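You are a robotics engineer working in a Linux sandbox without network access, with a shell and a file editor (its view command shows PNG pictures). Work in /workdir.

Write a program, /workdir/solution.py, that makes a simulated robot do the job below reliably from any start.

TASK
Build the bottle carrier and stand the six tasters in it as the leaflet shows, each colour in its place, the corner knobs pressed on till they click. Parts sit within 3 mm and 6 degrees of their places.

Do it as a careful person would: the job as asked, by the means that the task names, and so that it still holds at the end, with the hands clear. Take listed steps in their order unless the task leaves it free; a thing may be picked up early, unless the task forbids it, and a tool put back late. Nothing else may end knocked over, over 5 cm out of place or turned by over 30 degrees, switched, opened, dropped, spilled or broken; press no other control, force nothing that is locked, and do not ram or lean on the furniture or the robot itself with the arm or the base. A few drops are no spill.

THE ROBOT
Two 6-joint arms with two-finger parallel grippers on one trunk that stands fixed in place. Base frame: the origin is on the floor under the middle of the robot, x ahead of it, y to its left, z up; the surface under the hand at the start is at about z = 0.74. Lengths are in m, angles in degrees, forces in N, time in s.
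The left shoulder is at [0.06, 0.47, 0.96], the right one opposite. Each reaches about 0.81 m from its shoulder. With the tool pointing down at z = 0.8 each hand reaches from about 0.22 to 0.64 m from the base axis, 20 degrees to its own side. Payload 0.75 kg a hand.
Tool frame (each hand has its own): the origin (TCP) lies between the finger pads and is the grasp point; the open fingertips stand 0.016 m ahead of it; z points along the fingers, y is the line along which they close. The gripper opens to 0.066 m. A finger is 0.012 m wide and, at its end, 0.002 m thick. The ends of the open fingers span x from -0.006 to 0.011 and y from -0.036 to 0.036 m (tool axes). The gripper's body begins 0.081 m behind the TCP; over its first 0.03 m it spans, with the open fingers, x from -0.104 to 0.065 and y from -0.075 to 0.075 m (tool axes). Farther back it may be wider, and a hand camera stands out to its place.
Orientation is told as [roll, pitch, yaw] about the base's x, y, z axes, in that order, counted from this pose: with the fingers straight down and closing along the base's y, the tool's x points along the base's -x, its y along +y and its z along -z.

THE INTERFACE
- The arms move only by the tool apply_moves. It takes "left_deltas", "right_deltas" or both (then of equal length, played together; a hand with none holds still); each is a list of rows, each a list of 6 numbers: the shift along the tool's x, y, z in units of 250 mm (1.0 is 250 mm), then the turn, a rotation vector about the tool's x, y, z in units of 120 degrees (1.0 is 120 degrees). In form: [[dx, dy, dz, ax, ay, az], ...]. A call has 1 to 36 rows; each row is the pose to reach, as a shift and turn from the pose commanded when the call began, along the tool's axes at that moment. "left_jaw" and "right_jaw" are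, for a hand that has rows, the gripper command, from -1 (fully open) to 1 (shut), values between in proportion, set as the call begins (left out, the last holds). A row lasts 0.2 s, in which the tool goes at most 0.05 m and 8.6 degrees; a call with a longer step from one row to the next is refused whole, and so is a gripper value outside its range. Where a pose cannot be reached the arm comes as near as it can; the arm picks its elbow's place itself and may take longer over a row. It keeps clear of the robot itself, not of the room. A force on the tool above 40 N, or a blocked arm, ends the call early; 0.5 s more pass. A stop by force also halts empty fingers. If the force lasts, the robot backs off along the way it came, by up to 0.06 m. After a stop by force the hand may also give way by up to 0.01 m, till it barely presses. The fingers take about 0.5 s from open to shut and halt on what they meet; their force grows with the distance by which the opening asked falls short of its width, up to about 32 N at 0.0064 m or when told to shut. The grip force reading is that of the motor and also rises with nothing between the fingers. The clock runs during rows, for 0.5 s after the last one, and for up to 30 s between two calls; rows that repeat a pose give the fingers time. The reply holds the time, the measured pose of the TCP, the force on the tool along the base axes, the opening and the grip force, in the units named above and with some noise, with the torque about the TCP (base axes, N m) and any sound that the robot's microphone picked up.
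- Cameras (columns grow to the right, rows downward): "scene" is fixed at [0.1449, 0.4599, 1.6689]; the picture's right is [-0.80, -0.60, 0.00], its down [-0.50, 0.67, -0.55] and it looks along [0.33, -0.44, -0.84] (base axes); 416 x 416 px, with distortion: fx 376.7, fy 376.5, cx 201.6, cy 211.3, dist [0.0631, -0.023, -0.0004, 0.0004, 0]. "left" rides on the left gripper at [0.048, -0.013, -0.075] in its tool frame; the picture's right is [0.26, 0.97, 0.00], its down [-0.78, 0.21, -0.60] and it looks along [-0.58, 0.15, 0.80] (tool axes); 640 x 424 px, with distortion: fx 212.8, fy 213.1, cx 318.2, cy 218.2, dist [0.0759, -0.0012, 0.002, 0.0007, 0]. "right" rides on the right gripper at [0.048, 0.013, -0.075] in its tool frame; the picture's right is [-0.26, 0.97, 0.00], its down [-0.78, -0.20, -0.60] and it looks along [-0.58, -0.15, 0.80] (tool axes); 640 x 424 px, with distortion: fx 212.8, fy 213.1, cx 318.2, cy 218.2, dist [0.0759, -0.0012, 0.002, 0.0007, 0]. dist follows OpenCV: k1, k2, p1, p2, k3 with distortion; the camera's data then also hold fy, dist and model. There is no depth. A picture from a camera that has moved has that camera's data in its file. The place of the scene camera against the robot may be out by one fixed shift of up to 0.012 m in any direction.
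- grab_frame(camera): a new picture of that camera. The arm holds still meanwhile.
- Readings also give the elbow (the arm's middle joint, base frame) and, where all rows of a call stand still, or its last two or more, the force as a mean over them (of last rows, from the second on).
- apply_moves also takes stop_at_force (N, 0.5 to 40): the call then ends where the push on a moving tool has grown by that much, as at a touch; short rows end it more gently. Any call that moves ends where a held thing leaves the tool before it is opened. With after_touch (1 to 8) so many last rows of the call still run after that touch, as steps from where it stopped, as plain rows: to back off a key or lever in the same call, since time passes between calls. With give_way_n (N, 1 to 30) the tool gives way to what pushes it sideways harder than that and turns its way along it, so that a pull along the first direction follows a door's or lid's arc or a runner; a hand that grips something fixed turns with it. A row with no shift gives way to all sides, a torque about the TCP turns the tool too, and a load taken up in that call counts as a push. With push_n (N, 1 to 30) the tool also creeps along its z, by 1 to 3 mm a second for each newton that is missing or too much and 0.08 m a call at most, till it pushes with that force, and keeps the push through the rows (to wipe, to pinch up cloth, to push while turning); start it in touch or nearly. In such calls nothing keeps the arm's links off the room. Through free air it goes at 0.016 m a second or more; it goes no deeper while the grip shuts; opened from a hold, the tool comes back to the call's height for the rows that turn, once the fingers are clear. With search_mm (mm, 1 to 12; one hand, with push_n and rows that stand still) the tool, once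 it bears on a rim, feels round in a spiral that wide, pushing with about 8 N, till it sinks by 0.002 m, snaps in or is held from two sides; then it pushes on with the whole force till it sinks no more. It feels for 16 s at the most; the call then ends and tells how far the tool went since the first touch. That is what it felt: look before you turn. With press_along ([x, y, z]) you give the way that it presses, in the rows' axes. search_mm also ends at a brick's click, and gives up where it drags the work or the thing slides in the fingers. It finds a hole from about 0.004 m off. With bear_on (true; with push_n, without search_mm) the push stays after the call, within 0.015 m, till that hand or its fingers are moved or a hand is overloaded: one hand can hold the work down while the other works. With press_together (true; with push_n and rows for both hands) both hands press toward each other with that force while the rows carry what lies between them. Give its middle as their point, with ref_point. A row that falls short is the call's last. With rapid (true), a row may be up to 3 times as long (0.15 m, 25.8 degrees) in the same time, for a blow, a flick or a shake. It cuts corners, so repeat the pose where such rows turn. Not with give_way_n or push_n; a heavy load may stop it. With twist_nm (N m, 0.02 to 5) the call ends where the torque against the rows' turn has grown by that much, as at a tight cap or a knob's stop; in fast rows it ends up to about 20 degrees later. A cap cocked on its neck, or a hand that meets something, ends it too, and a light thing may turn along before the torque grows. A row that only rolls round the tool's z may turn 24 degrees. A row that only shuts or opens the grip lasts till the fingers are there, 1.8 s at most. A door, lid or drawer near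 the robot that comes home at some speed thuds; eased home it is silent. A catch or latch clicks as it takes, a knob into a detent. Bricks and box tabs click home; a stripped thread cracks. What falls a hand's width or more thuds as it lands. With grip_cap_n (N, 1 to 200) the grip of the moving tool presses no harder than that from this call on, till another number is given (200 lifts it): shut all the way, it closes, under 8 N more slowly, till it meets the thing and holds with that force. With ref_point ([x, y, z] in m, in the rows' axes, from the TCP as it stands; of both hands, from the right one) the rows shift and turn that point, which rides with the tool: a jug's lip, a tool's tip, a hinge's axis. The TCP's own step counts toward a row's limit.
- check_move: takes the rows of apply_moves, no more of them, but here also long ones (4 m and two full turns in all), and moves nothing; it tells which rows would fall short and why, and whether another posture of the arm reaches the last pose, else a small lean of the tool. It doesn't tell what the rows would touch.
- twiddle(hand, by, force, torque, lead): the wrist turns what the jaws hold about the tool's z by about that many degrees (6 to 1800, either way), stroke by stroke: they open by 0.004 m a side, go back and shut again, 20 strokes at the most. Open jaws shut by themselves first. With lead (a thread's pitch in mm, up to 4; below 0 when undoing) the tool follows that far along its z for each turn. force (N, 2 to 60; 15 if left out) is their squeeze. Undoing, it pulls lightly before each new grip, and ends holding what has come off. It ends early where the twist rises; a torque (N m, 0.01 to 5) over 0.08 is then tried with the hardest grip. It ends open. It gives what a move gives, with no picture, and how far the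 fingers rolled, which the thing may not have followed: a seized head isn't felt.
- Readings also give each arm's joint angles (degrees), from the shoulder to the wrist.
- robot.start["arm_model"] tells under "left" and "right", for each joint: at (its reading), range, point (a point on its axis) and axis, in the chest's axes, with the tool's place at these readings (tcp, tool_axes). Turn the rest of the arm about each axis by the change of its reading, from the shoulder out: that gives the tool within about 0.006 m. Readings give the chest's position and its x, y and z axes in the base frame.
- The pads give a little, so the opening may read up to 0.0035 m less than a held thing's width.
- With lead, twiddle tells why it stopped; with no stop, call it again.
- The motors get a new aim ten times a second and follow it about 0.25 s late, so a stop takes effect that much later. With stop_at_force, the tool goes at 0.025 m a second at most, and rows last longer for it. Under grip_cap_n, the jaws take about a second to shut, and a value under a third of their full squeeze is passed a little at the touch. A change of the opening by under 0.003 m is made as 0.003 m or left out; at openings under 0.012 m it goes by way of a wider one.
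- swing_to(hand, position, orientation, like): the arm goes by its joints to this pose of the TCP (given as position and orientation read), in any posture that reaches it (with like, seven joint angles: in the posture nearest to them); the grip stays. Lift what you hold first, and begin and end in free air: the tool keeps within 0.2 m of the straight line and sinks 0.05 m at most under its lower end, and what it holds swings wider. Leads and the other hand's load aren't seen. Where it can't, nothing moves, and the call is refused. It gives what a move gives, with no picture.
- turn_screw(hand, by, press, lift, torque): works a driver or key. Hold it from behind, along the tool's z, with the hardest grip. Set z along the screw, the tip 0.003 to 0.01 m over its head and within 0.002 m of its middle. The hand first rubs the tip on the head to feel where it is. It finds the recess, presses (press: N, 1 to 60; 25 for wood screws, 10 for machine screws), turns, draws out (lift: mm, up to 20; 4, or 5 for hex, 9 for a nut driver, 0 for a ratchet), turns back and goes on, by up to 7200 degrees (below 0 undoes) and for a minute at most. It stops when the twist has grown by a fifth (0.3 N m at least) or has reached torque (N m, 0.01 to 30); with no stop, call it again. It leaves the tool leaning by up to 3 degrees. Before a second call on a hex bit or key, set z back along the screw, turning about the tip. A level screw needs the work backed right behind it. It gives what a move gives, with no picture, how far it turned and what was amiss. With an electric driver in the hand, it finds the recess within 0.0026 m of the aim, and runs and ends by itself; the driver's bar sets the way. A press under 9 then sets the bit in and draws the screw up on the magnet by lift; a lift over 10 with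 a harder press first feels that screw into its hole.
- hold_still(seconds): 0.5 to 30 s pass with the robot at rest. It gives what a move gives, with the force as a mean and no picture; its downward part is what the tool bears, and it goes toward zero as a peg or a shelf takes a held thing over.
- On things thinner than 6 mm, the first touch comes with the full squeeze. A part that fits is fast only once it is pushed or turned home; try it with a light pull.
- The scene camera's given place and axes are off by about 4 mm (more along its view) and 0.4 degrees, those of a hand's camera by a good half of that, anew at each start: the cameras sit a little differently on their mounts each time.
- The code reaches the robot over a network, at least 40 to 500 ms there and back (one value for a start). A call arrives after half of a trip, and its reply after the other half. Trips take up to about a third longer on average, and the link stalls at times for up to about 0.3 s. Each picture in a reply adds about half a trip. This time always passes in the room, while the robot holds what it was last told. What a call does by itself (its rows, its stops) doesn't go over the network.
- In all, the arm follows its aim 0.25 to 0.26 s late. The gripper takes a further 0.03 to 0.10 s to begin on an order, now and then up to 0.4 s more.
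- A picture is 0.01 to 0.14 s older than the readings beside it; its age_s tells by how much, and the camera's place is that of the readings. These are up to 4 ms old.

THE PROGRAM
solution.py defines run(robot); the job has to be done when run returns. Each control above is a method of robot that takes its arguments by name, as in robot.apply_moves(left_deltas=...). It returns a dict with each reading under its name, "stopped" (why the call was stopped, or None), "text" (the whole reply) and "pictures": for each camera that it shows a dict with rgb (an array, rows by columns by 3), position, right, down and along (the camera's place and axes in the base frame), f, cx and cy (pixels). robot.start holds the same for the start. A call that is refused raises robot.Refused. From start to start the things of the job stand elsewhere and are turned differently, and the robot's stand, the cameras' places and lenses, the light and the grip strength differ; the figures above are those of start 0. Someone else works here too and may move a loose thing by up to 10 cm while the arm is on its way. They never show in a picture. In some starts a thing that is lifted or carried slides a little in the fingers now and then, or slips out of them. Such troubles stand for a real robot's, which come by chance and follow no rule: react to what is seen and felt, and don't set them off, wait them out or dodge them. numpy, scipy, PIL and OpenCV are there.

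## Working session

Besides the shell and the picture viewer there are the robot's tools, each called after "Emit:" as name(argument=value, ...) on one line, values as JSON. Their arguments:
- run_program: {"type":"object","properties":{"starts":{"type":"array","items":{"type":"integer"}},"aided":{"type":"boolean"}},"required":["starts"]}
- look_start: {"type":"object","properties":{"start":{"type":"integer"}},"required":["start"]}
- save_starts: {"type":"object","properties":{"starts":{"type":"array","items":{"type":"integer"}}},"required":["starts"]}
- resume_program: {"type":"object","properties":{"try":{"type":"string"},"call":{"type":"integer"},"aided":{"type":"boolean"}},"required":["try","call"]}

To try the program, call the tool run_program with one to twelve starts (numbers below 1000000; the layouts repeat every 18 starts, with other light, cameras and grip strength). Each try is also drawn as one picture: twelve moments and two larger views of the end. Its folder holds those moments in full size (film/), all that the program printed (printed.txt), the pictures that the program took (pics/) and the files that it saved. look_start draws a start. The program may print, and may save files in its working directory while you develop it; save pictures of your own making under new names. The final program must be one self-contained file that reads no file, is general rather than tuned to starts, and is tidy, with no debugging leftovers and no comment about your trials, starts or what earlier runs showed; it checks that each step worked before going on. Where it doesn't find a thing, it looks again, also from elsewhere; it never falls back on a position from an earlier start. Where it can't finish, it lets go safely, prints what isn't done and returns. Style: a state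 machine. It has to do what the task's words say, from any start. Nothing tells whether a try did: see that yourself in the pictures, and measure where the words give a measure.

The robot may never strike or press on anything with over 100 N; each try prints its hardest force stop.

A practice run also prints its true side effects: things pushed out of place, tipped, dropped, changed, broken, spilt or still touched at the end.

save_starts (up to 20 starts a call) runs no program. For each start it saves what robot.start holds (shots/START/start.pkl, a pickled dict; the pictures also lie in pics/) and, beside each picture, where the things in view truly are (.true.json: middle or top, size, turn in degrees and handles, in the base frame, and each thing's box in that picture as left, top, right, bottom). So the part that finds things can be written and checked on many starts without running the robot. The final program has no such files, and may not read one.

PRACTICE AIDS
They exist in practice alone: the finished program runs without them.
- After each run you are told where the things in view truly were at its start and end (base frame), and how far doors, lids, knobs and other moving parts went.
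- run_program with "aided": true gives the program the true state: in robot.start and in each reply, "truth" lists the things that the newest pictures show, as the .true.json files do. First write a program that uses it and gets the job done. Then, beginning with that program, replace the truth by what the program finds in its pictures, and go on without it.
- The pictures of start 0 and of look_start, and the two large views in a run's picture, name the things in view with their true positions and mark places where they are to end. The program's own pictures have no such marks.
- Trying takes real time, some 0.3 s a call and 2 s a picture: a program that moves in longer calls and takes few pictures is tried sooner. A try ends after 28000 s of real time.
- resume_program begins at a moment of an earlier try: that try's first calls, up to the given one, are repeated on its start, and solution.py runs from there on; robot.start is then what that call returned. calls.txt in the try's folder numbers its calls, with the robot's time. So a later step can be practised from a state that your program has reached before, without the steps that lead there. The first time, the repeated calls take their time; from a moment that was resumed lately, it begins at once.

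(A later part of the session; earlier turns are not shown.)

View /workdir/v/a.png

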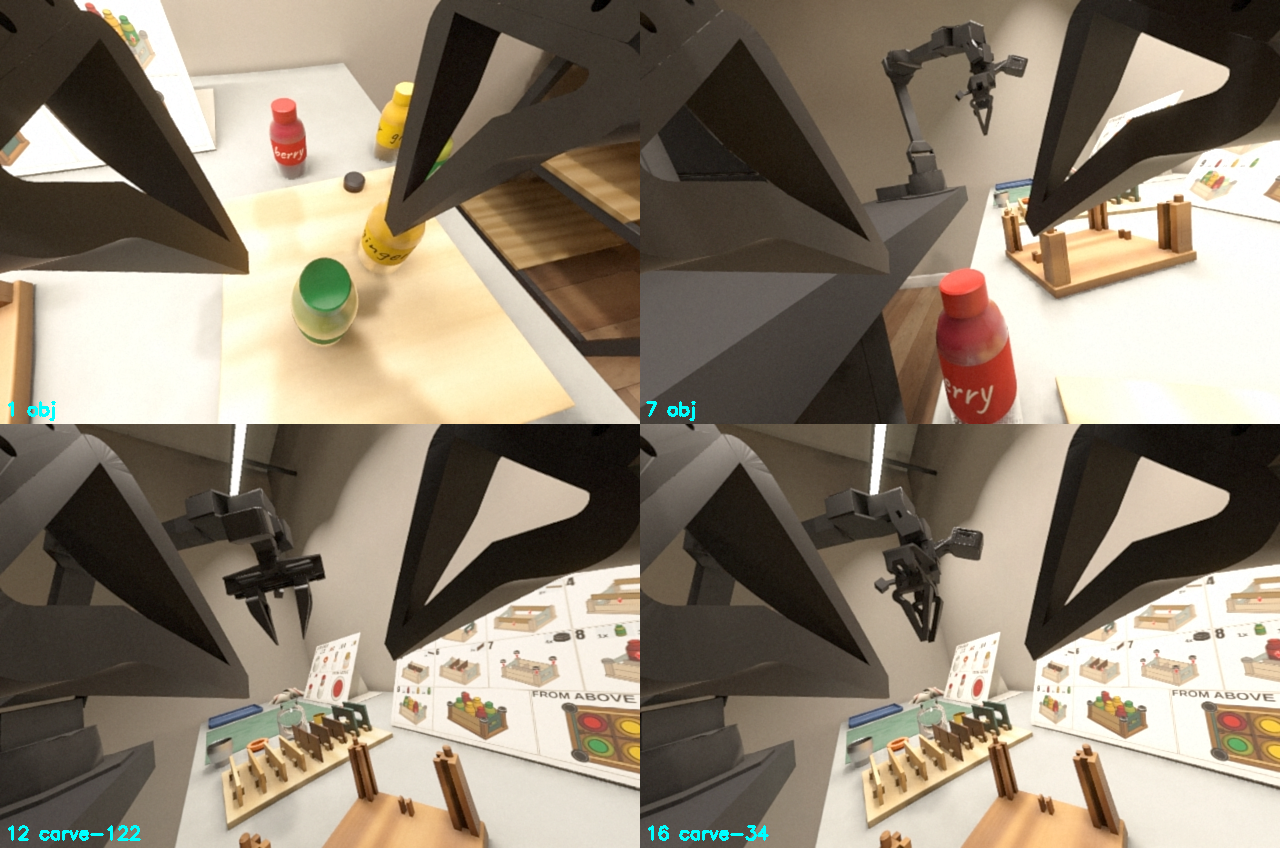

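```bash
cd /workdir && ls -la . dev runs && cat dev/kin.py dev/arm.py
```

```text
.:
total 48
drwxr-xr-x  8 agent agent 4096 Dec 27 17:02 .
drwxr-xr-x 22 root  root  4096 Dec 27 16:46 ..
drwxr-xr-x  2 agent agent 4096 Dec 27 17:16 dev
drwxr-xr-x  2 agent agent 4096 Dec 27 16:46 pics
drwxr-xr-x 14 agent agent 4096 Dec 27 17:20 runs
drwxr-xr-x 20 agent agent 4096 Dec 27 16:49 shots
-rw-r--r--  1 agent agent 5893 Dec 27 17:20 solution.py
drwxr-xr-x  3 agent agent 4096 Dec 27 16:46 start0
drwxr-xr-x  2 agent agent 4096 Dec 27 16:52 v

dev:
total 92836
drwxr-xr-x 2 agent agent     4096 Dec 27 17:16 .
drwxr-xr-x 8 agent agent     4096 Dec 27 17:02 ..
-rw-r--r-- 1 agent agent     3075 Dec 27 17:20 arm.py
-rw-r--r-- 1 agent agent 94723787 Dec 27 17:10 fits.pkl
-rw-r--r-- 1 agent agent   265326 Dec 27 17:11 fits2.pkl
-rw-r--r-- 1 agent agent      280 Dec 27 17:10 g.npy
-rw-r--r-- 1 agent agent     1906 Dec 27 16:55 kin.py
-rw-r--r-- 1 agent agent     1058 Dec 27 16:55 plot.py
-rw-r--r-- 1 agent agent      473 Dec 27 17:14 show.py
-rw-r--r-- 1 agent agent      448 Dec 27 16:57 t1.py
-rw-r--r-- 1 agent agent      941 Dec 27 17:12 t2.py
-rw-r--r-- 1 agent agent     2094 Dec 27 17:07 t3.py
-rw-r--r-- 1 agent agent      419 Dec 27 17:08 t4.py
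-rw-r--r-- 1 agent agent     1539 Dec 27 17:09 t5.py
-rw-r--r-- 1 agent agent      610 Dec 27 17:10 t6.py
-rw-r--r-- 1 agent agent      837 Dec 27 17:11 t7.py
-rw-r--r-- 1 agent agent     1961 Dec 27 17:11 t8.py
-rw-r--r-- 1 agent agent     1834 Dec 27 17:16 t9.py
-rw-r--r-- 1 agent agent     5790 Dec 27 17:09 vis.py

runs:
total 56
drwxr-xr-x 14 agent agent 4096 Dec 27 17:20 .
drwxr-xr-x  8 agent agent 4096 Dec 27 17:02 ..
drwxr-xr-x  3 agent agent 4096 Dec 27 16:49 002_start1
drwxr-xr-x  4 agent agent 4096 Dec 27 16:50 003_start0
drwxr-xr-x  4 agent agent 4096 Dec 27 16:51 004_start0
drwxr-xr-x  4 agent agent 4096 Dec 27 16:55 005_start0
drwxr-xr-x  4 agent agent 4096 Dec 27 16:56 006_start0
drwxr-xr-x  4 agent agent 4096 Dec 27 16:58 007_start0
drwxr-xr-x  4 agent agent 4096 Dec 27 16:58 007_start10
drwxr-xr-x  4 agent agent 4096 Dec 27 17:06 008_start0
drwxr-xr-x  4 agent agent 4096 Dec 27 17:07 008_start10
drwxr-xr-x  4 agent agent 4096 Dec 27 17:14 009_start0
drwxr-xr-x  4 agent agent 4096 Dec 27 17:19 010_start0
drwxr-xr-x  4 agent agent 4096 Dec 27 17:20 011_start0
import numpy as np, pickle, time
from scipy.spatial.transform import Rotation as Rot
R0=np.diag([-1.,1,-1])
SH={'left':np.array([.06,.47,.96]),'right':np.array([.06,-.47,.96])}
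L1,L2,L3,BEND=np.hypot(.3,.06),.3,.1997,np.arctan2(.06,.3)
def Rrpy(o): return Rot.from_euler('xyz',o,degrees=True).as_matrix()@R0
def rpy(R): return Rot.from_matrix(R@R0).as_euler('xyz',degrees=True).tolist()
def Rz(a): c,s=np.cos(a),np.sin(a); return np.array([[c,-s,0],[s,c,0],[0,0,1.]])
def Ry(a): c,s=np.cos(a),np.sin(a); return np.array([[c,0,s],[0,1.,0],[-s,0,c]])
def Rx(a): c,s=np.cos(a),np.sin(a); return np.array([[1.,0,0],[0,c,-s],[0,s,c]])
def T(R,p):
    M=np.eye(4); M[:3,:3]=R; M[:3,3]=p; return M
def fk(h,a):
    R=Rz(a[0])@Ry(a[1]+a[2])@Rz(a[3])@Ry(a[4])@Rz(a[5])
    w=SH[h]+Rz(a[0])@[L1*np.sin(a[1]+BEND)+L2*np.sin(a[1]+a[2]),0,L1*np.cos(a[1]+BEND)+L2*np.cos(a[1]+a[2])]
    return T(R,w+L3*R[:,2])
def ik(h,M):
    R=M[:3,:3]; w=M[:3,3]-L3*R[:,2]-SH[h]
    a0=np.arctan2(w[1],w[0]); d=np.linalg.norm(w)
    c=(d*d-L1*L1-L2*L2)/(2*L1*L2)
    if abs(c)>1: return None
    e=np.arccos(c); up=np.arctan2(np.hypot(w[0],w[1]),w[2])-np.arctan2(L2*np.sin(e),L1+L2*c)
    a1=up-BEND; a2=e+BEND
    W=(Rz(a0)@Ry(a1+a2)).T@R
    return np.array([a0,a1,a2,np.arctan2(W[1,2],W[0,2]),np.arccos(np.clip(W[2,2],-1,1)),np.arctan2(W[2,1],-W[2,0])])
def joints(h,r):
    q=np.radians(r[h+'_joint angles'])[[0,1,3,4,5,6]]
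    return q*[-1,1,1,-1,1,-1] if h=='left' else q
def pose(h,r): return T(Rrpy(r[h+'_orientation']),r[h+'_position'])
def row(A,B):
    D=np.linalg.inv(A)@B
    return list(D[:3,3]/.25)+list(Rot.from_matrix(D[:3,:3]).as_rotvec()/np.radians(120))
def P(p,o): return T(Rrpy(o),p)
def jac(h,a):
    M=fk(h,a); J=np.zeros((6,6))
    for j in range(6):
        b=a.copy(); b[j]+=1e-6; N=fk(h,b)
        J[:3,j]=(N[:3,3]-M[:3,3])/1e-6; J[3:,j]=Rot.from_matrix(N[:3,:3]@M[:3,:3].T).as_rotvec()/1e-6
    return J
def inv(M): return T(M[:3,:3].T,-M[:3,:3].T@M[:3,3])
def exp(v): return T(Rot.from_rotvec(v[3:]).as_matrix(),v[:3])
def log6(M): return np.r_[M[:3,3],Rot.from_matrix(M[:3,:3]).as_rotvec()]
def tr(x,y,z): return T(np.eye(3),[x,y,z])
def slack(a):
    reach=L1*np.sin(a[1]+BEND)+L2*np.sin(a[1]+a[2]); zx=(Ry(a[1]+a[2])@Rz(a[3])@Ry(a[4]))[0,2]
    return np.radians([0,2.3*reach,.6,0,.37*zx-.1,0]),np.radians([.24,1.5*reach,.33,.13,.12,.29])
class Arm:
    def __init__(s,robot,h,p,dq=np.zeros(6),shift=np.zeros(3)):
        s.robot,s.h,s.dq,s.shift=robot,h,dq,shift
        s.take(robot.swing_to(hand=h,position=p,orientation=[0,0,0])); s.C=P(p,[0,0,0]); s.bias=np.zeros(6); s.goal=s.a.copy()
    def take(s,r):
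        s.r=r; s.a=ik(s.h,pose(s.h,r))
    def tool(s): return tr(*s.shift)@fk(s.h,s.a+s.dq)
    def solve(s,M): return ik(s.h,tr(*-s.shift)@M)-s.dq
    def send(s,aims,jaw=None,**kw):
        seq=[]; last=s.C
        for q in aims:
            N=fk(s.h,q); d=log6(inv(last)@N); n=int(max(np.linalg.norm(d[:3])/.048,np.linalg.norm(d[3:])/.145))+1
            seq+=[last@exp(d*k/n) for k in range(1,n+1)]; last=N
        while seq:
            part,seq=seq[:36],seq[36:]; k=dict(kw); k[s.h+'_deltas']=[row(s.C,N) for N in part]
            if jaw is not None: k[s.h+'_jaw']=jaw
            s.take(s.robot.apply_moves(**k)); s.C=part[-1]
            if s.r['stopped']: print('STOP',s.r['text'])
    def follow(s,qs,jaw=None,**kw):
        aims=[]; last=s.a; way=np.zeros(6)
        for q in qs:
            sag,dead=slack(q); d=q-last; way=np.where(np.abs(d)>np.radians(.03),np.sign(d),way); last=np.where(np.abs(d)>np.radians(.03),q,last)
            aims.append(q-sag-s.bias+way*dead)
        s.send(aims+aims[-1:],jaw,**kw); s.goal=qs[-1]
    def line(s,M,step=.03,jaw=None,**kw):
        A=s.tool(); d=log6(T(A[:3,:3].T@M[:3,:3],M[:3,3]-A[:3,3])); n=int(max(np.linalg.norm(d[:3])/step,np.linalg.norm(d[3:])/.13))+1
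        s.follow([s.solve(T(A[:3,:3]@Rot.from_rotvec(d[3:]*k/n).as_matrix(),A[:3,3]+d[:3]*k/n)) for k in range(1,n+1)],jaw,**kw)
    def err(s,M):
        A=s.tool(); return np.r_[(A[:3,3]-M[:3,3])*1000,np.degrees(Rot.from_matrix(A[:3,:3]@M[:3,:3].T).as_rotvec())]
    def settle(s,M,n=3,tol=.6,say=False):
        for k in range(n):
            e=s.err(M)
            if say: print('   err',k,e,np.degrees(s.a-s.goal))
            if np.linalg.norm(e[:3])<tol and np.linalg.norm(e[3:])<.6: return
            s.bias+=.5*(s.a-s.goal); s.follow([s.solve(M)])
        if say: print('   err',n,s.err(M),np.degrees(s.a-s.goal))
    def jaw(s,w,**kw):
        s.take(s.robot.apply_moves(**{s.h+'_deltas':[[0]*6]*2,s.h+'_jaw':float(np.clip(1-w/.033,-1,1))},**kw)); return s.r[s.h+'_gripper_width']
    def pic(s): return s.robot.grab_frame(camera=s.h)['pictures'][s.h]
def D(p,yaw,tilt=0): return T(Rz(np.radians(yaw))@R0@Ry(np.radians(tilt)),p)
def jmove(s,M):
    q=s.solve(M); n=int(np.abs(q-s.a).max()/.1)+1; s.follow([s.a+(q-s.a)*k/n for k in range(1,n+1)])
    if np.abs(s.a-q).max()>.05: print('OFF',np.degrees(s.a),np.degrees(q))
Arm.jmove=jmove
```

```bash
cd /workdir && cat dev/vis.py dev/t3.py dev/show.py dev/plot.py
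```

```text
import numpy as np, cv2
from kin import *
class Shot:
    def __init__(s,pic):
        s.rgb=pic['rgb']; s.f=np.array([pic['f'],pic.get('fy',pic['f'])]); s.c=np.array([pic['cx'],pic['cy']]); s.k=np.array(pic.get('dist',np.zeros(5)),float)
        R=np.array([pic['right'],pic['down'],pic['along']]).T; U,_,V=np.linalg.svd(R)
        s.T=T(U@V,pic['position']); s.h,s.w=s.rgb.shape[:2]
        s.img=np.sqrt(s.rgb.astype(np.float32)/255)*255
        s.free=np.ones((s.h,s.w),bool)
    def px(s,X):
        z=np.maximum(X[...,2],1e-3); x=X[...,0]/z; y=X[...,1]/z; r=np.minimum(x*x+y*y,6); k=s.k
        g=1+r*(k[0]+r*(k[1]+r*k[4]))
        return np.stack([x*g+2*k[2]*x*y+k[3]*(r+2*x*x),y*g+k[2]*(r+2*y*y)+2*k[3]*x*y],-1)*s.f+s.c
    def ray(s,uv):
        uv=np.asarray(uv,float); K=np.array([[s.f[0],0,s.c[0]],[0,s.f[1],s.c[1]],[0,0,1]])
        p=cv2.undistortPointsIter(uv.reshape(-1,1,2),K,s.k,None,None,(3,30,1e-9)).reshape(uv.shape)
        return np.concatenate([p,np.ones(p.shape[:-1]+(1,))],-1)
def app(M,X): return X@M[:3,:3].T+M[:3,3]
def inv(M): return T(M[:3,:3].T,-M[:3,:3].T@M[:3,3])
def exp(v): return T(Rot.from_rotvec(v[3:]).as_matrix(),v[:3])
def log6(M): return np.r_[M[:3,3],Rot.from_matrix(M[:3,:3]).as_rotvec()]
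def inside(B,X): return ((X[:,None]>B[None,:,0])&(X[:,None]<B[None,:,1])).all(2).any(1)
def box_edges(B,step):
    Ps,Ds,ids=[],[],[]
    for bi,(lo,hi) in enumerate(B):
        for a in range(3):
            b,c=(a+1)%3,(a+2)%3; n=max(1,int(round((hi[a]-lo[a])/step))); t=(np.arange(n)+.5)/n
            for u in (0,1):
                for v in (0,1):
                    W=np.zeros((n,3)); W[:,a]=t; W[:,b]=u; W[:,c]=v
                    X=lo+W*(hi-lo); E=np.eye(3)*2e-4
                    q=sum(inside(B,X+i*E[b]+j*E[c]).astype(int) for i in(-1,1) for j in(-1,1))
                    k=(q==1)
                    Ps.append(W[k]); Ds.append(np.tile(np.eye(3)[a],(k.sum(),1))); ids.append(np.full(k.sum(),bi))
    return np.vstack(Ps),np.vstack(Ds),np.concatenate(ids)
def hidden(B,X,eye):
    d=eye-X; d=np.where(np.abs(d)<1e-9,1e-9,d)
    t0=(B[None,:,0]+5e-5-X[:,None])/d[:,None]; t1=(B[None,:,1]-5e-5-X[:,None])/d[:,None]
    a=np.minimum(t0,t1).max(2); b=np.maximum(t0,t1).min(2)
    return ((a<b)&(b>0)&(a<1)).any(1)
def measure(s,uv,n,R,half=1.5):
    t=np.stack([-n[:,1],n[:,0]],1); o=np.arange(-R-1,R+1.01,.5)
    prof=0
    for k in (-half,0,half):
        G=(uv[:,None]+o[None,:,None]*n[:,None]+k*t[:,None]).astype(np.float32)
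        prof=prof+cv2.remap(s.img,G[...,0],G[...,1],cv2.INTER_CUBIC,borderMode=cv2.BORDER_REPLICATE)/3
    g=np.linalg.norm(prof[:,2:]-prof[:,:-2],axis=2); o=o[1:-1]
    pk=(g[:,1:-1]>=g[:,:-2])&(g[:,1:-1]>g[:,2:])
    sc=np.where(pk,np.minimum(g[:,1:-1],25)*np.exp(-.5*(o[1:-1]/(.6*R))**2),0)
    i=sc.argmax(1)+1; r=np.arange(len(uv)); a,b,c=g[r,i-1],g[r,i],g[r,i+1]
    return o[i]+.25*(a-c)/np.minimum(a-2*b+c,-1e-6),np.where(sc.max(1)>0,b,0)
def draw(s,uv,z=1,col=(0,255,0),im=None):
    if im is None: im=cv2.resize(np.ascontiguousarray(s.rgb[...,::-1]),None,fx=z,fy=z,interpolation=cv2.INTER_CUBIC)
    for p in uv:
        if np.abs(p).max()<2000: cv2.circle(im,tuple(np.round(((p+.5)*z-.5)*16).astype(int)),10,col,-1,cv2.LINE_AA,4)
    return im
def finger_mask(s):
    d=(s.rgb.max(2)<62)&(s.rgb.max(2).astype(int)-s.rgb.min(2)<16)
    d=cv2.morphologyEx(d.astype(np.uint8),cv2.MORPH_OPEN,np.ones((5,5)))
    n,l,st,_=cv2.connectedComponentsWithStats(d)
    m=np.isin(l,[i for i in range(1,n) if st[i,4]>3000])
    s.free=cv2.dilate(m.astype(np.uint8),np.ones((13,13)))==0
def base_boxes(g):
    X,Y,zp,zt,xo,yo,xc,yc,xg1,yg1,xg0,yg0,xi,yi,lx0,lx1,ly0,ly1,lz=g
    B=[[(-X,-Y,0),(X,Y,zp)]]
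    for sx in(-1,1):
        for sy in(-1,1):
            for x0,x1,y0,y1,z1 in((xc,xo,yc,yo,zt),(xi,xc,yg1,yo,zt),(xg1,xo,yi,yc,zt),(xi,xg0,yi,yg0,zt),(lx0,lx1,ly0,ly1,lz)):
                B.append([(min(sx*x0,sx*x1),min(sy*y0,sy*y1),zp),(max(sx*x0,sx*x1),max(sy*y0,sy*y1),z1)])
    return np.array(B)
GN='X,Y,zp,zt,xo,yo,xc,yc,xg1,yg1,xg0,yg0,xi,yi,lx0,lx1,ly0,ly1,lz'.split(',')
G0=np.array([93,66.5,10,74,90,63.5,76.5,50,84.5,58,76.5,50,70.5,44,66,75,3,6,20])/1000
NB=12
def edge_maps(s,blur=1.5):
    gx=cv2.Sobel(s.img,cv2.CV_32F,1,0)/4; gy=cv2.Sobel(s.img,cv2.CV_32F,0,1)/4
    a,b,c=(gx*gx).sum(2),(gx*gy).sum(2),(gy*gy).sum(2)
    mag=np.sqrt(a+c); th=.5*np.arctan2(2*b,a-c); m=mag/(mag+20)*s.free
    out=[]
    for k in range(NB):
        e=m*np.cos(th-k*np.pi/NB)**12
        e=cv2.GaussianBlur(cv2.dilate(e.astype(np.float32),np.ones((3,3))),(0,0),blur)
        out.append(e-.5*cv2.blur(e,(25,25)))
    return np.array(out)
def shift_search(s,E,X,D,M,B,span=40,step=2,rolls=(-5,-2.5,0,2.5,5),top=4):
    res=[]; o=np.arange(-span,span+1,step); Ep=np.pad(E,((0,0),(span+60,span+60),(span+60,span+60)))
    v=~hidden(B,X,inv(M)[:3,3]); X,D=X[v],D[v]
    for ro in rolls:
        c=app(M,X).mean(0); c/=np.linalg.norm(c)
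        M1=exp(np.r_[0,0,0,c*np.radians(ro)])@M; Xc=app(M1,X); uv=s.px(Xc); t=s.px(app(M1,X+D*1e-4))-uv
        k=(Xc[:,2]>.02)&(uv[:,0]>-50)&(uv[:,0]<s.w+50)&(uv[:,1]>-50)&(uv[:,1]<s.h+50); uv,t=uv[k],t[k]
        if len(uv)<10: continue
        b=np.round((np.arctan2(t[:,1],t[:,0])+np.pi/2)/np.pi*NB).astype(int)%NB; p=np.round(uv).astype(int)+60
        S=sum(Ep[bb,y:y+2*span+1:step,x:x+2*span+1:step] for bb,(x,y) in zip(b,p))
        pk=np.argwhere(S>=cv2.dilate(S,np.ones((5,5))))
        for iy,ix in sorted(pk,key=lambda q:-S[q[0],q[1]])[:top]: res.append((S[iy,ix],M1,uv,Xc[k],np.array([o[ix],o[iy]])))
    res.sort(key=lambda r:-r[0]); out=[]
    for sc,M1,uv,Xc,d in res[:top]:
        r0=Xc/np.linalg.norm(Xc,axis=1)[:,None]; r1=s.ray(uv+d); r1/=np.linalg.norm(r1,axis=1)[:,None]
        out.append(T(Rot.align_vectors(r1,r0)[0].as_matrix(),[0,0,0])@M1)
    return out
import sys; sys.path.insert(0,'dev')
from vis import *; from plot import *
from scipy.optimize import minimize
np.set_printoptions(precision=2,suppress=True,linewidth=200)
def points(g,step=.003):
    B=base_boxes(g); W,D,ids=box_edges(B,step); return B,W,D,ids
def vis_pts(s,B,X,D,M):
    Xc=app(M,X); uv=s.px(Xc); ok=(Xc[:,2]>.02)&(uv[:,0]>5)&(uv[:,0]<s.w-6)&(uv[:,1]>5)&(uv[:,1]<s.h-6)
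    i=np.where(ok)[0]; i=i[s.free[uv[i,1].astype(int),uv[i,0].astype(int)]]; i=i[~hidden(B,X[i],inv(M)[:3,3])]
    t=s.px(app(M,X[i]+D[i]*1e-4))-uv[i]; ln=np.linalg.norm(t,axis=1); k=ln>.02
    t=t[k]/ln[k,None]; i=i[k]
    return i,uv[i],np.stack([-t[:,1],t[:,0]],1)
def refine(s,B,X,D,M,Rs=(10,7,5,4,3,2,2)):
    for R in Rs:
        i,uv,n=vis_pts(s,B,X,D,M)
        if len(i)<30: return M,0,0
        o,g=measure(s,uv,n,R); tg=uv+n*o[:,None]; w0=np.clip(g/20,0,1)
        for it in range(4):
            Xc=app(M,X[i]); p=s.px(Xc); r=((tg-p)*n).sum(1); w=w0/(1+(r/(R*.2))**2)
            J=np.stack([((s.px(app(exp(np.eye(6)[k]*1e-5),Xc))-p)*n).sum(1)/1e-5 for k in range(6)],1)
            M=exp(np.linalg.solve(J.T@(J*w[:,None])+np.diag([1e3]*3+[1e2]*3),J.T@(w*r)))@M
    return M,(w0*(np.abs(r)<.8)).sum()/len(i),len(i)
if __name__=='__main__':
  rng=np.random.default_rng(0); out=[]
  B,W,D,ids=points(G0); X=B[ids,0]+W*(B[ids,1]-B[ids,0])
  for st in (0,10):
    L=pickle.load(open(f'runs/008_start{st}/log.pkl','rb')); b=[t for t in L[0]['truth'] if 'base' in t['name']][0]
    O=T(Rz(np.radians(b['yaw'])),b['centre'][:2]+[.74])
    for k,(h,a,sg,r1,g1,r2,g2) in enumerate(L[1:]):
        if 24<=k<36: continue
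        for r,g in ((r1,g1),(r2,g2)):
            if g is None: continue
            s=Shot(g); finger_mask(s); M0=inv(s.T)@O; best=None
            for tr in range(8):
                c=refine(s,B,X,D,exp(rng.normal(0,1,6)*([.004]*3+[.04]*3)*(tr>0))@M0)
                if best is None or c[1]>best[1]: best=c
            out.append((st,k,h,r,g,O,best[0],best[1],best[2],r is r2))
    print(st,np.array([o[7] for o in out if o[0]==st]))
  pickle.dump(out,open('dev/fits.pkl','wb'))
import sys,pickle,glob; sys.path.insert(0,'dev')
from plot import *
d=sorted(glob.glob('runs/*'))[-1] if sys.argv[1]=='-' else sys.argv[1]
L=pickle.load(open(d+'/log.pkl','rb')); ims=[]
print([(i,l[0]) for i,l in enumerate(L)])
for i in map(int,sys.argv[2:]):
    im=np.ascontiguousarray(L[i][3]['rgb'][::-1,::-1,::-1]); im=(255*(im/255.)**.8).astype(np.uint8); cv2.putText(im,f'{i} {L[i][0]}',(5,415),0,.6,(255,255,0),2); ims.append(im)
cv2.imwrite('v/a.png',grid(ims,2))
import cv2,numpy as np
COL=[(200,0,0),(0,0,220),(0,150,0),(0,140,255),(200,0,200),(120,120,0),(0,0,0),(128,128,128)]
def plot(series,w=420,h=280,title='',line=True):
    im=np.full((h,w,3),255,np.uint8)
    X=np.concatenate([np.asarray(s[0],float) for s in series]);Y=np.concatenate([np.asarray(s[1],float) for s in series])
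    x0,x1,y0,y1=X.min(),X.max()+1e-9,Y.min(),Y.max()+1e-9
    f=lambda x,y:(int(40+(x-x0)/(x1-x0)*(w-50)),int(h-20-(y-y0)/(y1-y0)*(h-40)))
    if y0<0<y1: cv2.line(im,f(x0,0),f(x1,0),(200,200,200))
    for k,(x,y) in enumerate(series):
        p=[f(a,b) for a,b in zip(x,y)]
        for q in p: cv2.circle(im,q,2,COL[k%8],-1)
        if line: cv2.polylines(im,[np.array(p)],False,COL[k%8],1)
    for t,p in ((f'{y1:.3g}',(0,22)),(f'{y0:.3g}',(0,h-22)),(f'{x0:.3g}',(35,h-5)),(f'{x1:.3g}',(w-40,h-5)),(title,(w//3,12))): cv2.putText(im,t,p,0,.4,(0,0,0))
    return im
def grid(ims,n):
    ims=list(ims)
    while len(ims)%n: ims.append(np.zeros_like(ims[0]))
    return np.vstack([np.hstack(ims[i:i+n]) for i in range(0,len(ims),n)])
```

```bash
cd /workdir && ls pics start0/pics runs/011_start0 runs/011_start0/* | head -80; python3 dev/show.py runs/011_start0 0 1 2 3 4 5
```

```text
runs/011_start0/calls.txt
runs/011_start0/film.png
runs/011_start0/log.pkl
runs/011_start0/printed.txt
runs/011_start0/solution.py

pics:

runs/011_start0:
calls.txt
film
film.png
log.pkl
pics
printed.txt
solution.py

runs/011_start0/film:
00_0s.png
01_5s.png
02_16s.png
03_23s.png
04_29s.png
05_50s.png
06_58s.png
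07_70s.png
08_77s.png
09_82s.png
10_94s.png
11_95s.png

runs/011_start0/pics:
000_left.json
000_left.png
000_right.json
000_right.png
000_scene.json
000_scene.png
005_right.json
005_right.png
007_right.json
007_right.png
010_right.json
010_right.png
012_right.json
012_right.png
015_right.json
015_right.png
018_right.json
018_right.png
021_right.json
021_right.png
023_right.json
023_right.png
033_right.json
033_right.png
035_right.json
035_right.png
038_right.json
038_right.png
040_right.json
040_right.png
042_right.json
042_right.png
045_right.json
045_right.png
047_right.json
047_right.png
050_right.json
050_right.png
052_right.json
052_right.png
054_right.json
054_right.png
057_right.json
057_right.png
059_right.json
059_right.png
062_right.json
062_right.png
[(0, 'obj'), (1, 'obj'), (2, 'obj'), (3, 'obj'), (4, 'obj'), (5, 'obj'), (6, 'obj'), (7, 'obj'), (8, 'carve-210'), (9, 'carve-188'), (10, 'carve-166'), (11, 'carve-144'), (12, 'carve-122'), (13, 'carve-100'), (14, 'carve-78'), (15, 'carve-56'), (16, 'carve-34'), (17, 'carve-12'), (18, 'carve10'), (19, 'carve32'), (20, 'carve54'), (21, 'carve76'), (22, 'carve98')]
```

View /workdir/start0/pics/000_scene.png

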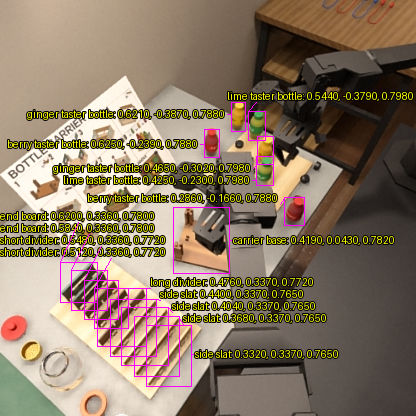

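View /workdir/v/a.png

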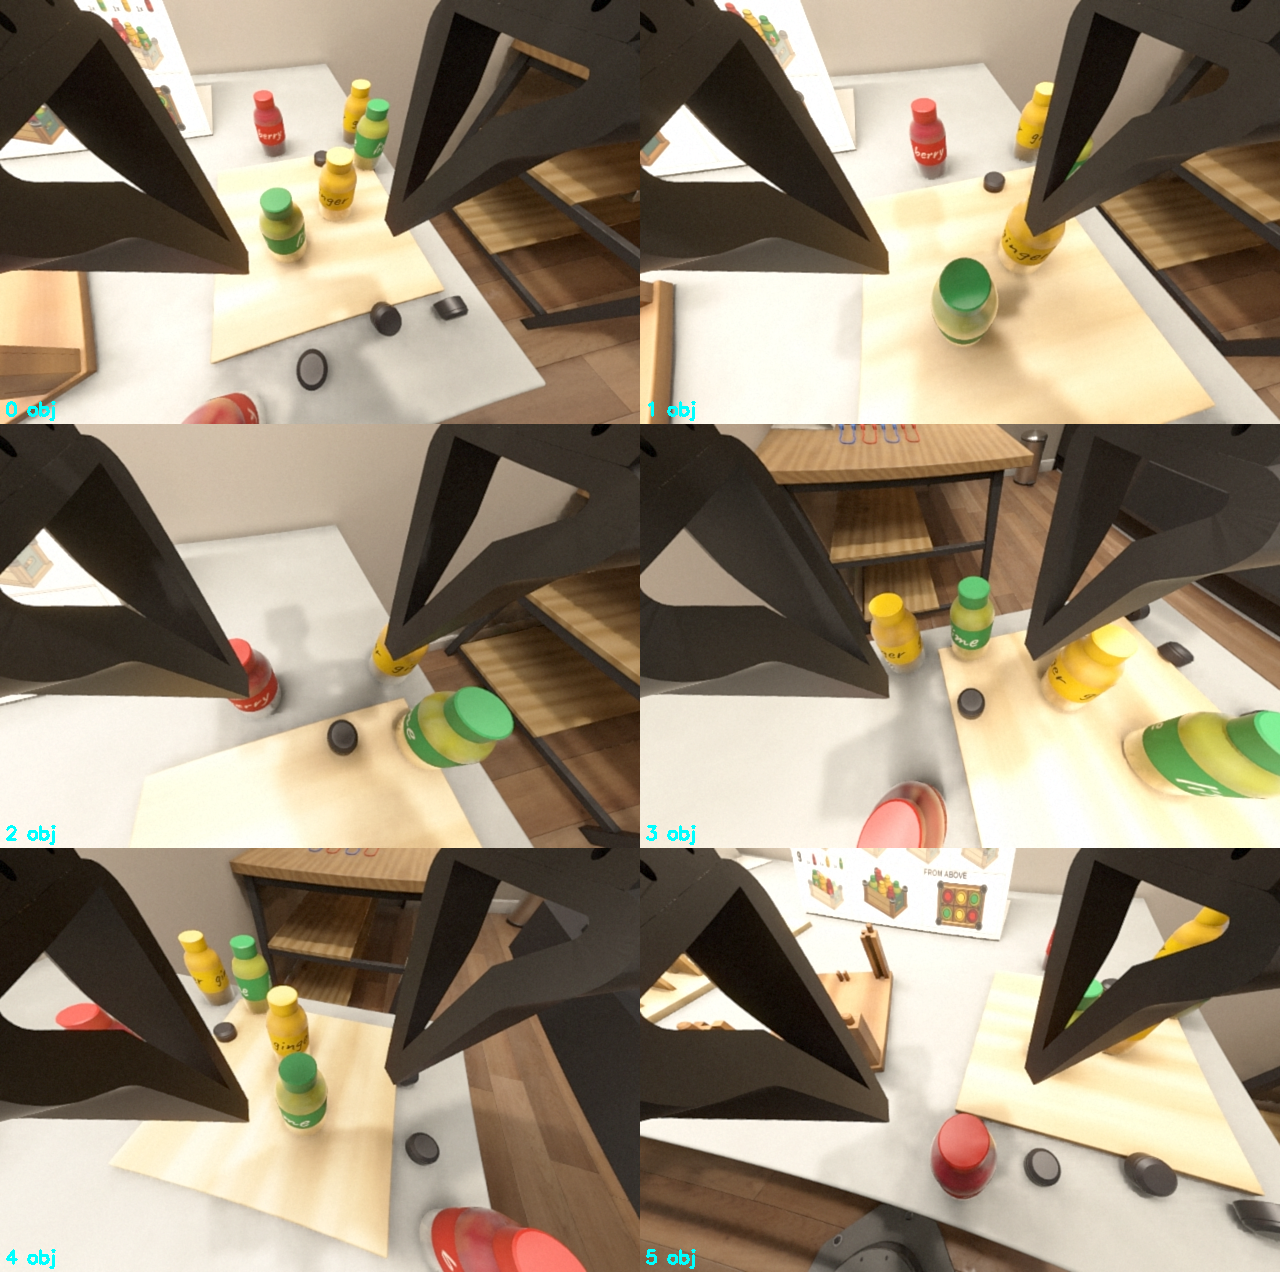

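```bash
cd /workdir && python3 dev/show.py runs/011_start0 8 10 12 14 16 18 20 22 >/dev/null; sed -n '/^def run/,$p' runs/011_start0/solution.py; python3 - <<'E'
import pickle,json
s=pickle.load(open('shots/0/start.pkl','rb'))
print(s.keys()); print(s['text'][:1500])
print(json.load(open('shots/0/pics/000_scene.true.json')))
E
```

```text
def run(robot):
    np.set_printoptions(precision=2,suppress=True,linewidth=200)
    log=[]
    L=Arm(robot,'left',[.3,.3,1.0],np.radians([-0.64,0.17,-0.11,2.21,0.64,-2.31]),np.array([-.76,-1.06,-.45])/1000)
    R=Arm(robot,'right',[.3,-.3,1.0],np.radians([.29,.11,-.25,-.68,-1.47,.84]),np.array([-5.2,-.3,-1.4])/1000)
    def snap(A,tag): log.append((tag,A.h,A.r,A.pic(),A.tool(),L.tool()))
    for p,y,t in (([.35,-.25,.92],0,0),([.44,-.23,.89],0,0),([.58,-.29,.90],0,0),([.58,-.29,.90],-90,0),([.40,-.2,.90],-60,0),([.30,-.16,.88],30,0),([.30,-.2,.88],90,-30),([.30,-.2,.88],110,-45)):
        R.jmove(D(p,y,t)); snap(R,'obj')
    R.jmove(D([.3,-.3,1.0],0))
    L.jmove(D([.42,.16,.99],0)); L.jaw(.04)
    for V in (D([.35,-.07,.95],70,-62),):
        R.jmove(V)
        for yaw in range(-210,110,22):
            L.jmove(D([.42,.16,.99],yaw)); snap(R,f'carve{yaw}')
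    pickle.dump(log,open('log.pkl','wb'))
dict_keys(['stopped', 'text', 't', 'left_position', 'left_orientation', 'left_wrist_force', 'left_ft_torque', 'left_gripper_width', 'left_gripper_force', 'left_joint angles', 'left_elbow', 'right_position', 'right_orientation', 'right_wrist_force', 'right_ft_torque', 'right_gripper_width', 'right_gripper_force', 'right_joint angles', 'right_elbow', 'chest position', 'chest axes', 'pictures', 'arm_model'])
t: 0.0
left_position: [0.3232, 0.1449, 1.0465]
left_orientation: [0.9, 0.7, -0.1]
left_wrist_force: [0.3, -0.1, 0.9]
left_ft_torque: [0.05, 0.01, 0.02]
left_gripper_width: 0.0659
left_gripper_force: 0.0
left_joint angles: [51.0, 12.4, 0.0, 76.4, 0.0, 92.3, 50.8]
left_elbow: [0.137, 0.375, 1.24]
right_position: [0.3297, -0.1254, 1.0435]
right_orientation: [-1.0, 0.8, 0.3]
right_wrist_force: [0.5, -1.3, 0.6]
right_ft_torque: [0.02, -0.01, -0.03]
right_gripper_width: 0.0659
right_gripper_force: 0.0
right_joint angles: [52.0, 16.5, 0.0, 71.1, 0.0, 93.7, 51.6]
right_elbow: [0.148, -0.3579, 1.2311]
chest position: [-0.0, 0.0001, 0.9599]
chest axes: [[1.0, 0.0004, 0.0], [-0.0004, 1.0, 0.0], [0.0, 0.0, 1.0]]
{'time_s': 0.0, 'things': [{'name': 'carrier base', 'centre': [0.419, 0.043, 0.782], 'size': [0.186, 0.133, 0.084], 'yaw': 22.0, 'tilt': 0, 'foot_top_z': [0.74, 0.824], 'box': [173, 207, 229, 273]}, {'name': 'side slat', 'centre': [0.332, 0.337, 0.765], 'size': [0.151, 0.006, 0.03], 'yaw': -90.0, 'tilt': 0, 'foot_top_z': [0.75, 0.78], 'box': [146, 325, 191, 386]}, {'name': 'side slat', 'centre': [0.368, 0.337, 0.765], 'size': [0.151, 0.006, 0.03], 'yaw': -90.0, 'tilt': 0, 'foot_top_z': [0.75, 0.78], 'box': [134, 316, 179, 376]}, {'name': 'side slat', 'centre': [0.404, 0.337, 0.765], 'size': [0.151, 0.006, 0.03], 'yaw': -90.0, 'tilt':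 0, 'foot_top_z': [0.75, 0.78], 'box': [121, 307, 168, 365]}, {'name': 'side slat', 'centre': [0.44, 0.337, 0.765], 'size': [0.151, 0.006, 0.03], 'yaw': -90.0, 'tilt': 0, 'foot_top_z': [0.75, 0.78], 'box': [110, 299, 156, 356]}, {'name': 'long divider', 'centre': [0.476, 0.337, 0.772], 'size': [0.153, 0.004, 0.044], 'yaw': -90.0, 'tilt': 0, 'foot_top_z': [0.75, 0.794], 'box': [97, 288, 146, 346]}, {'name': 'short divider', 'centre': [0.512, 0.336, 0.772], 'size': [0.1, 0.004, 0.044], 'yaw': -90.0, 'tilt': 0, 'foot_top_z': [0.75, 0.794], 'box': [94, 288, 128, 328]}, {'name': 'short divider', 'centre': [0.548, 0.336, 0.772], 'size': [0.1, 0.004, 0.044], 'yaw': -90.0, 'tilt': 0, 'foot_top_z': [0.75, 0.794], 'box': [84, 280, 118, 319]}, {'name': 'end board', 'centre': [0.584, 0.336, 0.78], 'size': [0.098, 0.006, 0.06], 'yaw': -90.0, 'tilt': 0, 'foot_top_z': [0.75, 0.81], 'box': [71, 270, 107, 310]}, {'name': 'end board', 'centre': [0.62, 0.336, 0.78], 'size': [0.098, 0.006, 0.06], 'yaw': -90.0, 'tilt': 0, 'foot_top_z': [0.75, 0.81], 'box': [60, 262, 97, 302]}, {'name': 'berry taster bottle', 'centre': [0.625, -0.239, 0.788], 'size': [0.044, 0.044, 0.096], 'yaw': 167.0, 'tilt': 0, 'foot_top_z': [0.74, 0.836], 'box': [204, 129, 219, 157]}, {'name': 'ginger taster bottle', 'centre': [0.465, -0.302, 0.798], 'size': [0.044, 0.044, 0.096], 'yaw': 130.0, 'tilt': 0, 'foot_top_z': [0.75, 0.846], 'box': [257, 136, 273, 164]}, {'name': 'lime taster bottle', 'centre': [0.544, -0.379, 0.798], 'size': [0.044, 0.044, 0.096], 'yaw': 40.0, 'tilt': 0, 'foot_top_z': [0.75, 0.846], 'box': [248, 111, 265, 140]}, {'name': 'lime taster bottle', 'centre': [0.425, -0.23, 0.798], 'size': [0.044, 0.044, 0.096], 'yaw': -108.0, 'tilt': 0, 'foot_top_z': [0.75, 0.846], 'box': [256, 156, 273, 185]}, {'name':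 'ginger taster bottle', 'centre': [0.621, -0.387, 0.788], 'size': [0.044, 0.044, 0.096], 'yaw': -149.0, 'tilt': 0, 'foot_top_z': [0.74, 0.836], 'box': [231, 102, 245, 131]}, {'name': 'berry taster bottle', 'centre': [0.286, -0.166, 0.788], 'size': [0.044, 0.044, 0.096], 'yaw': 64.0, 'tilt': 0, 'foot_top_z': [0.74, 0.836], 'box': [284, 197, 304, 225]}]}
```

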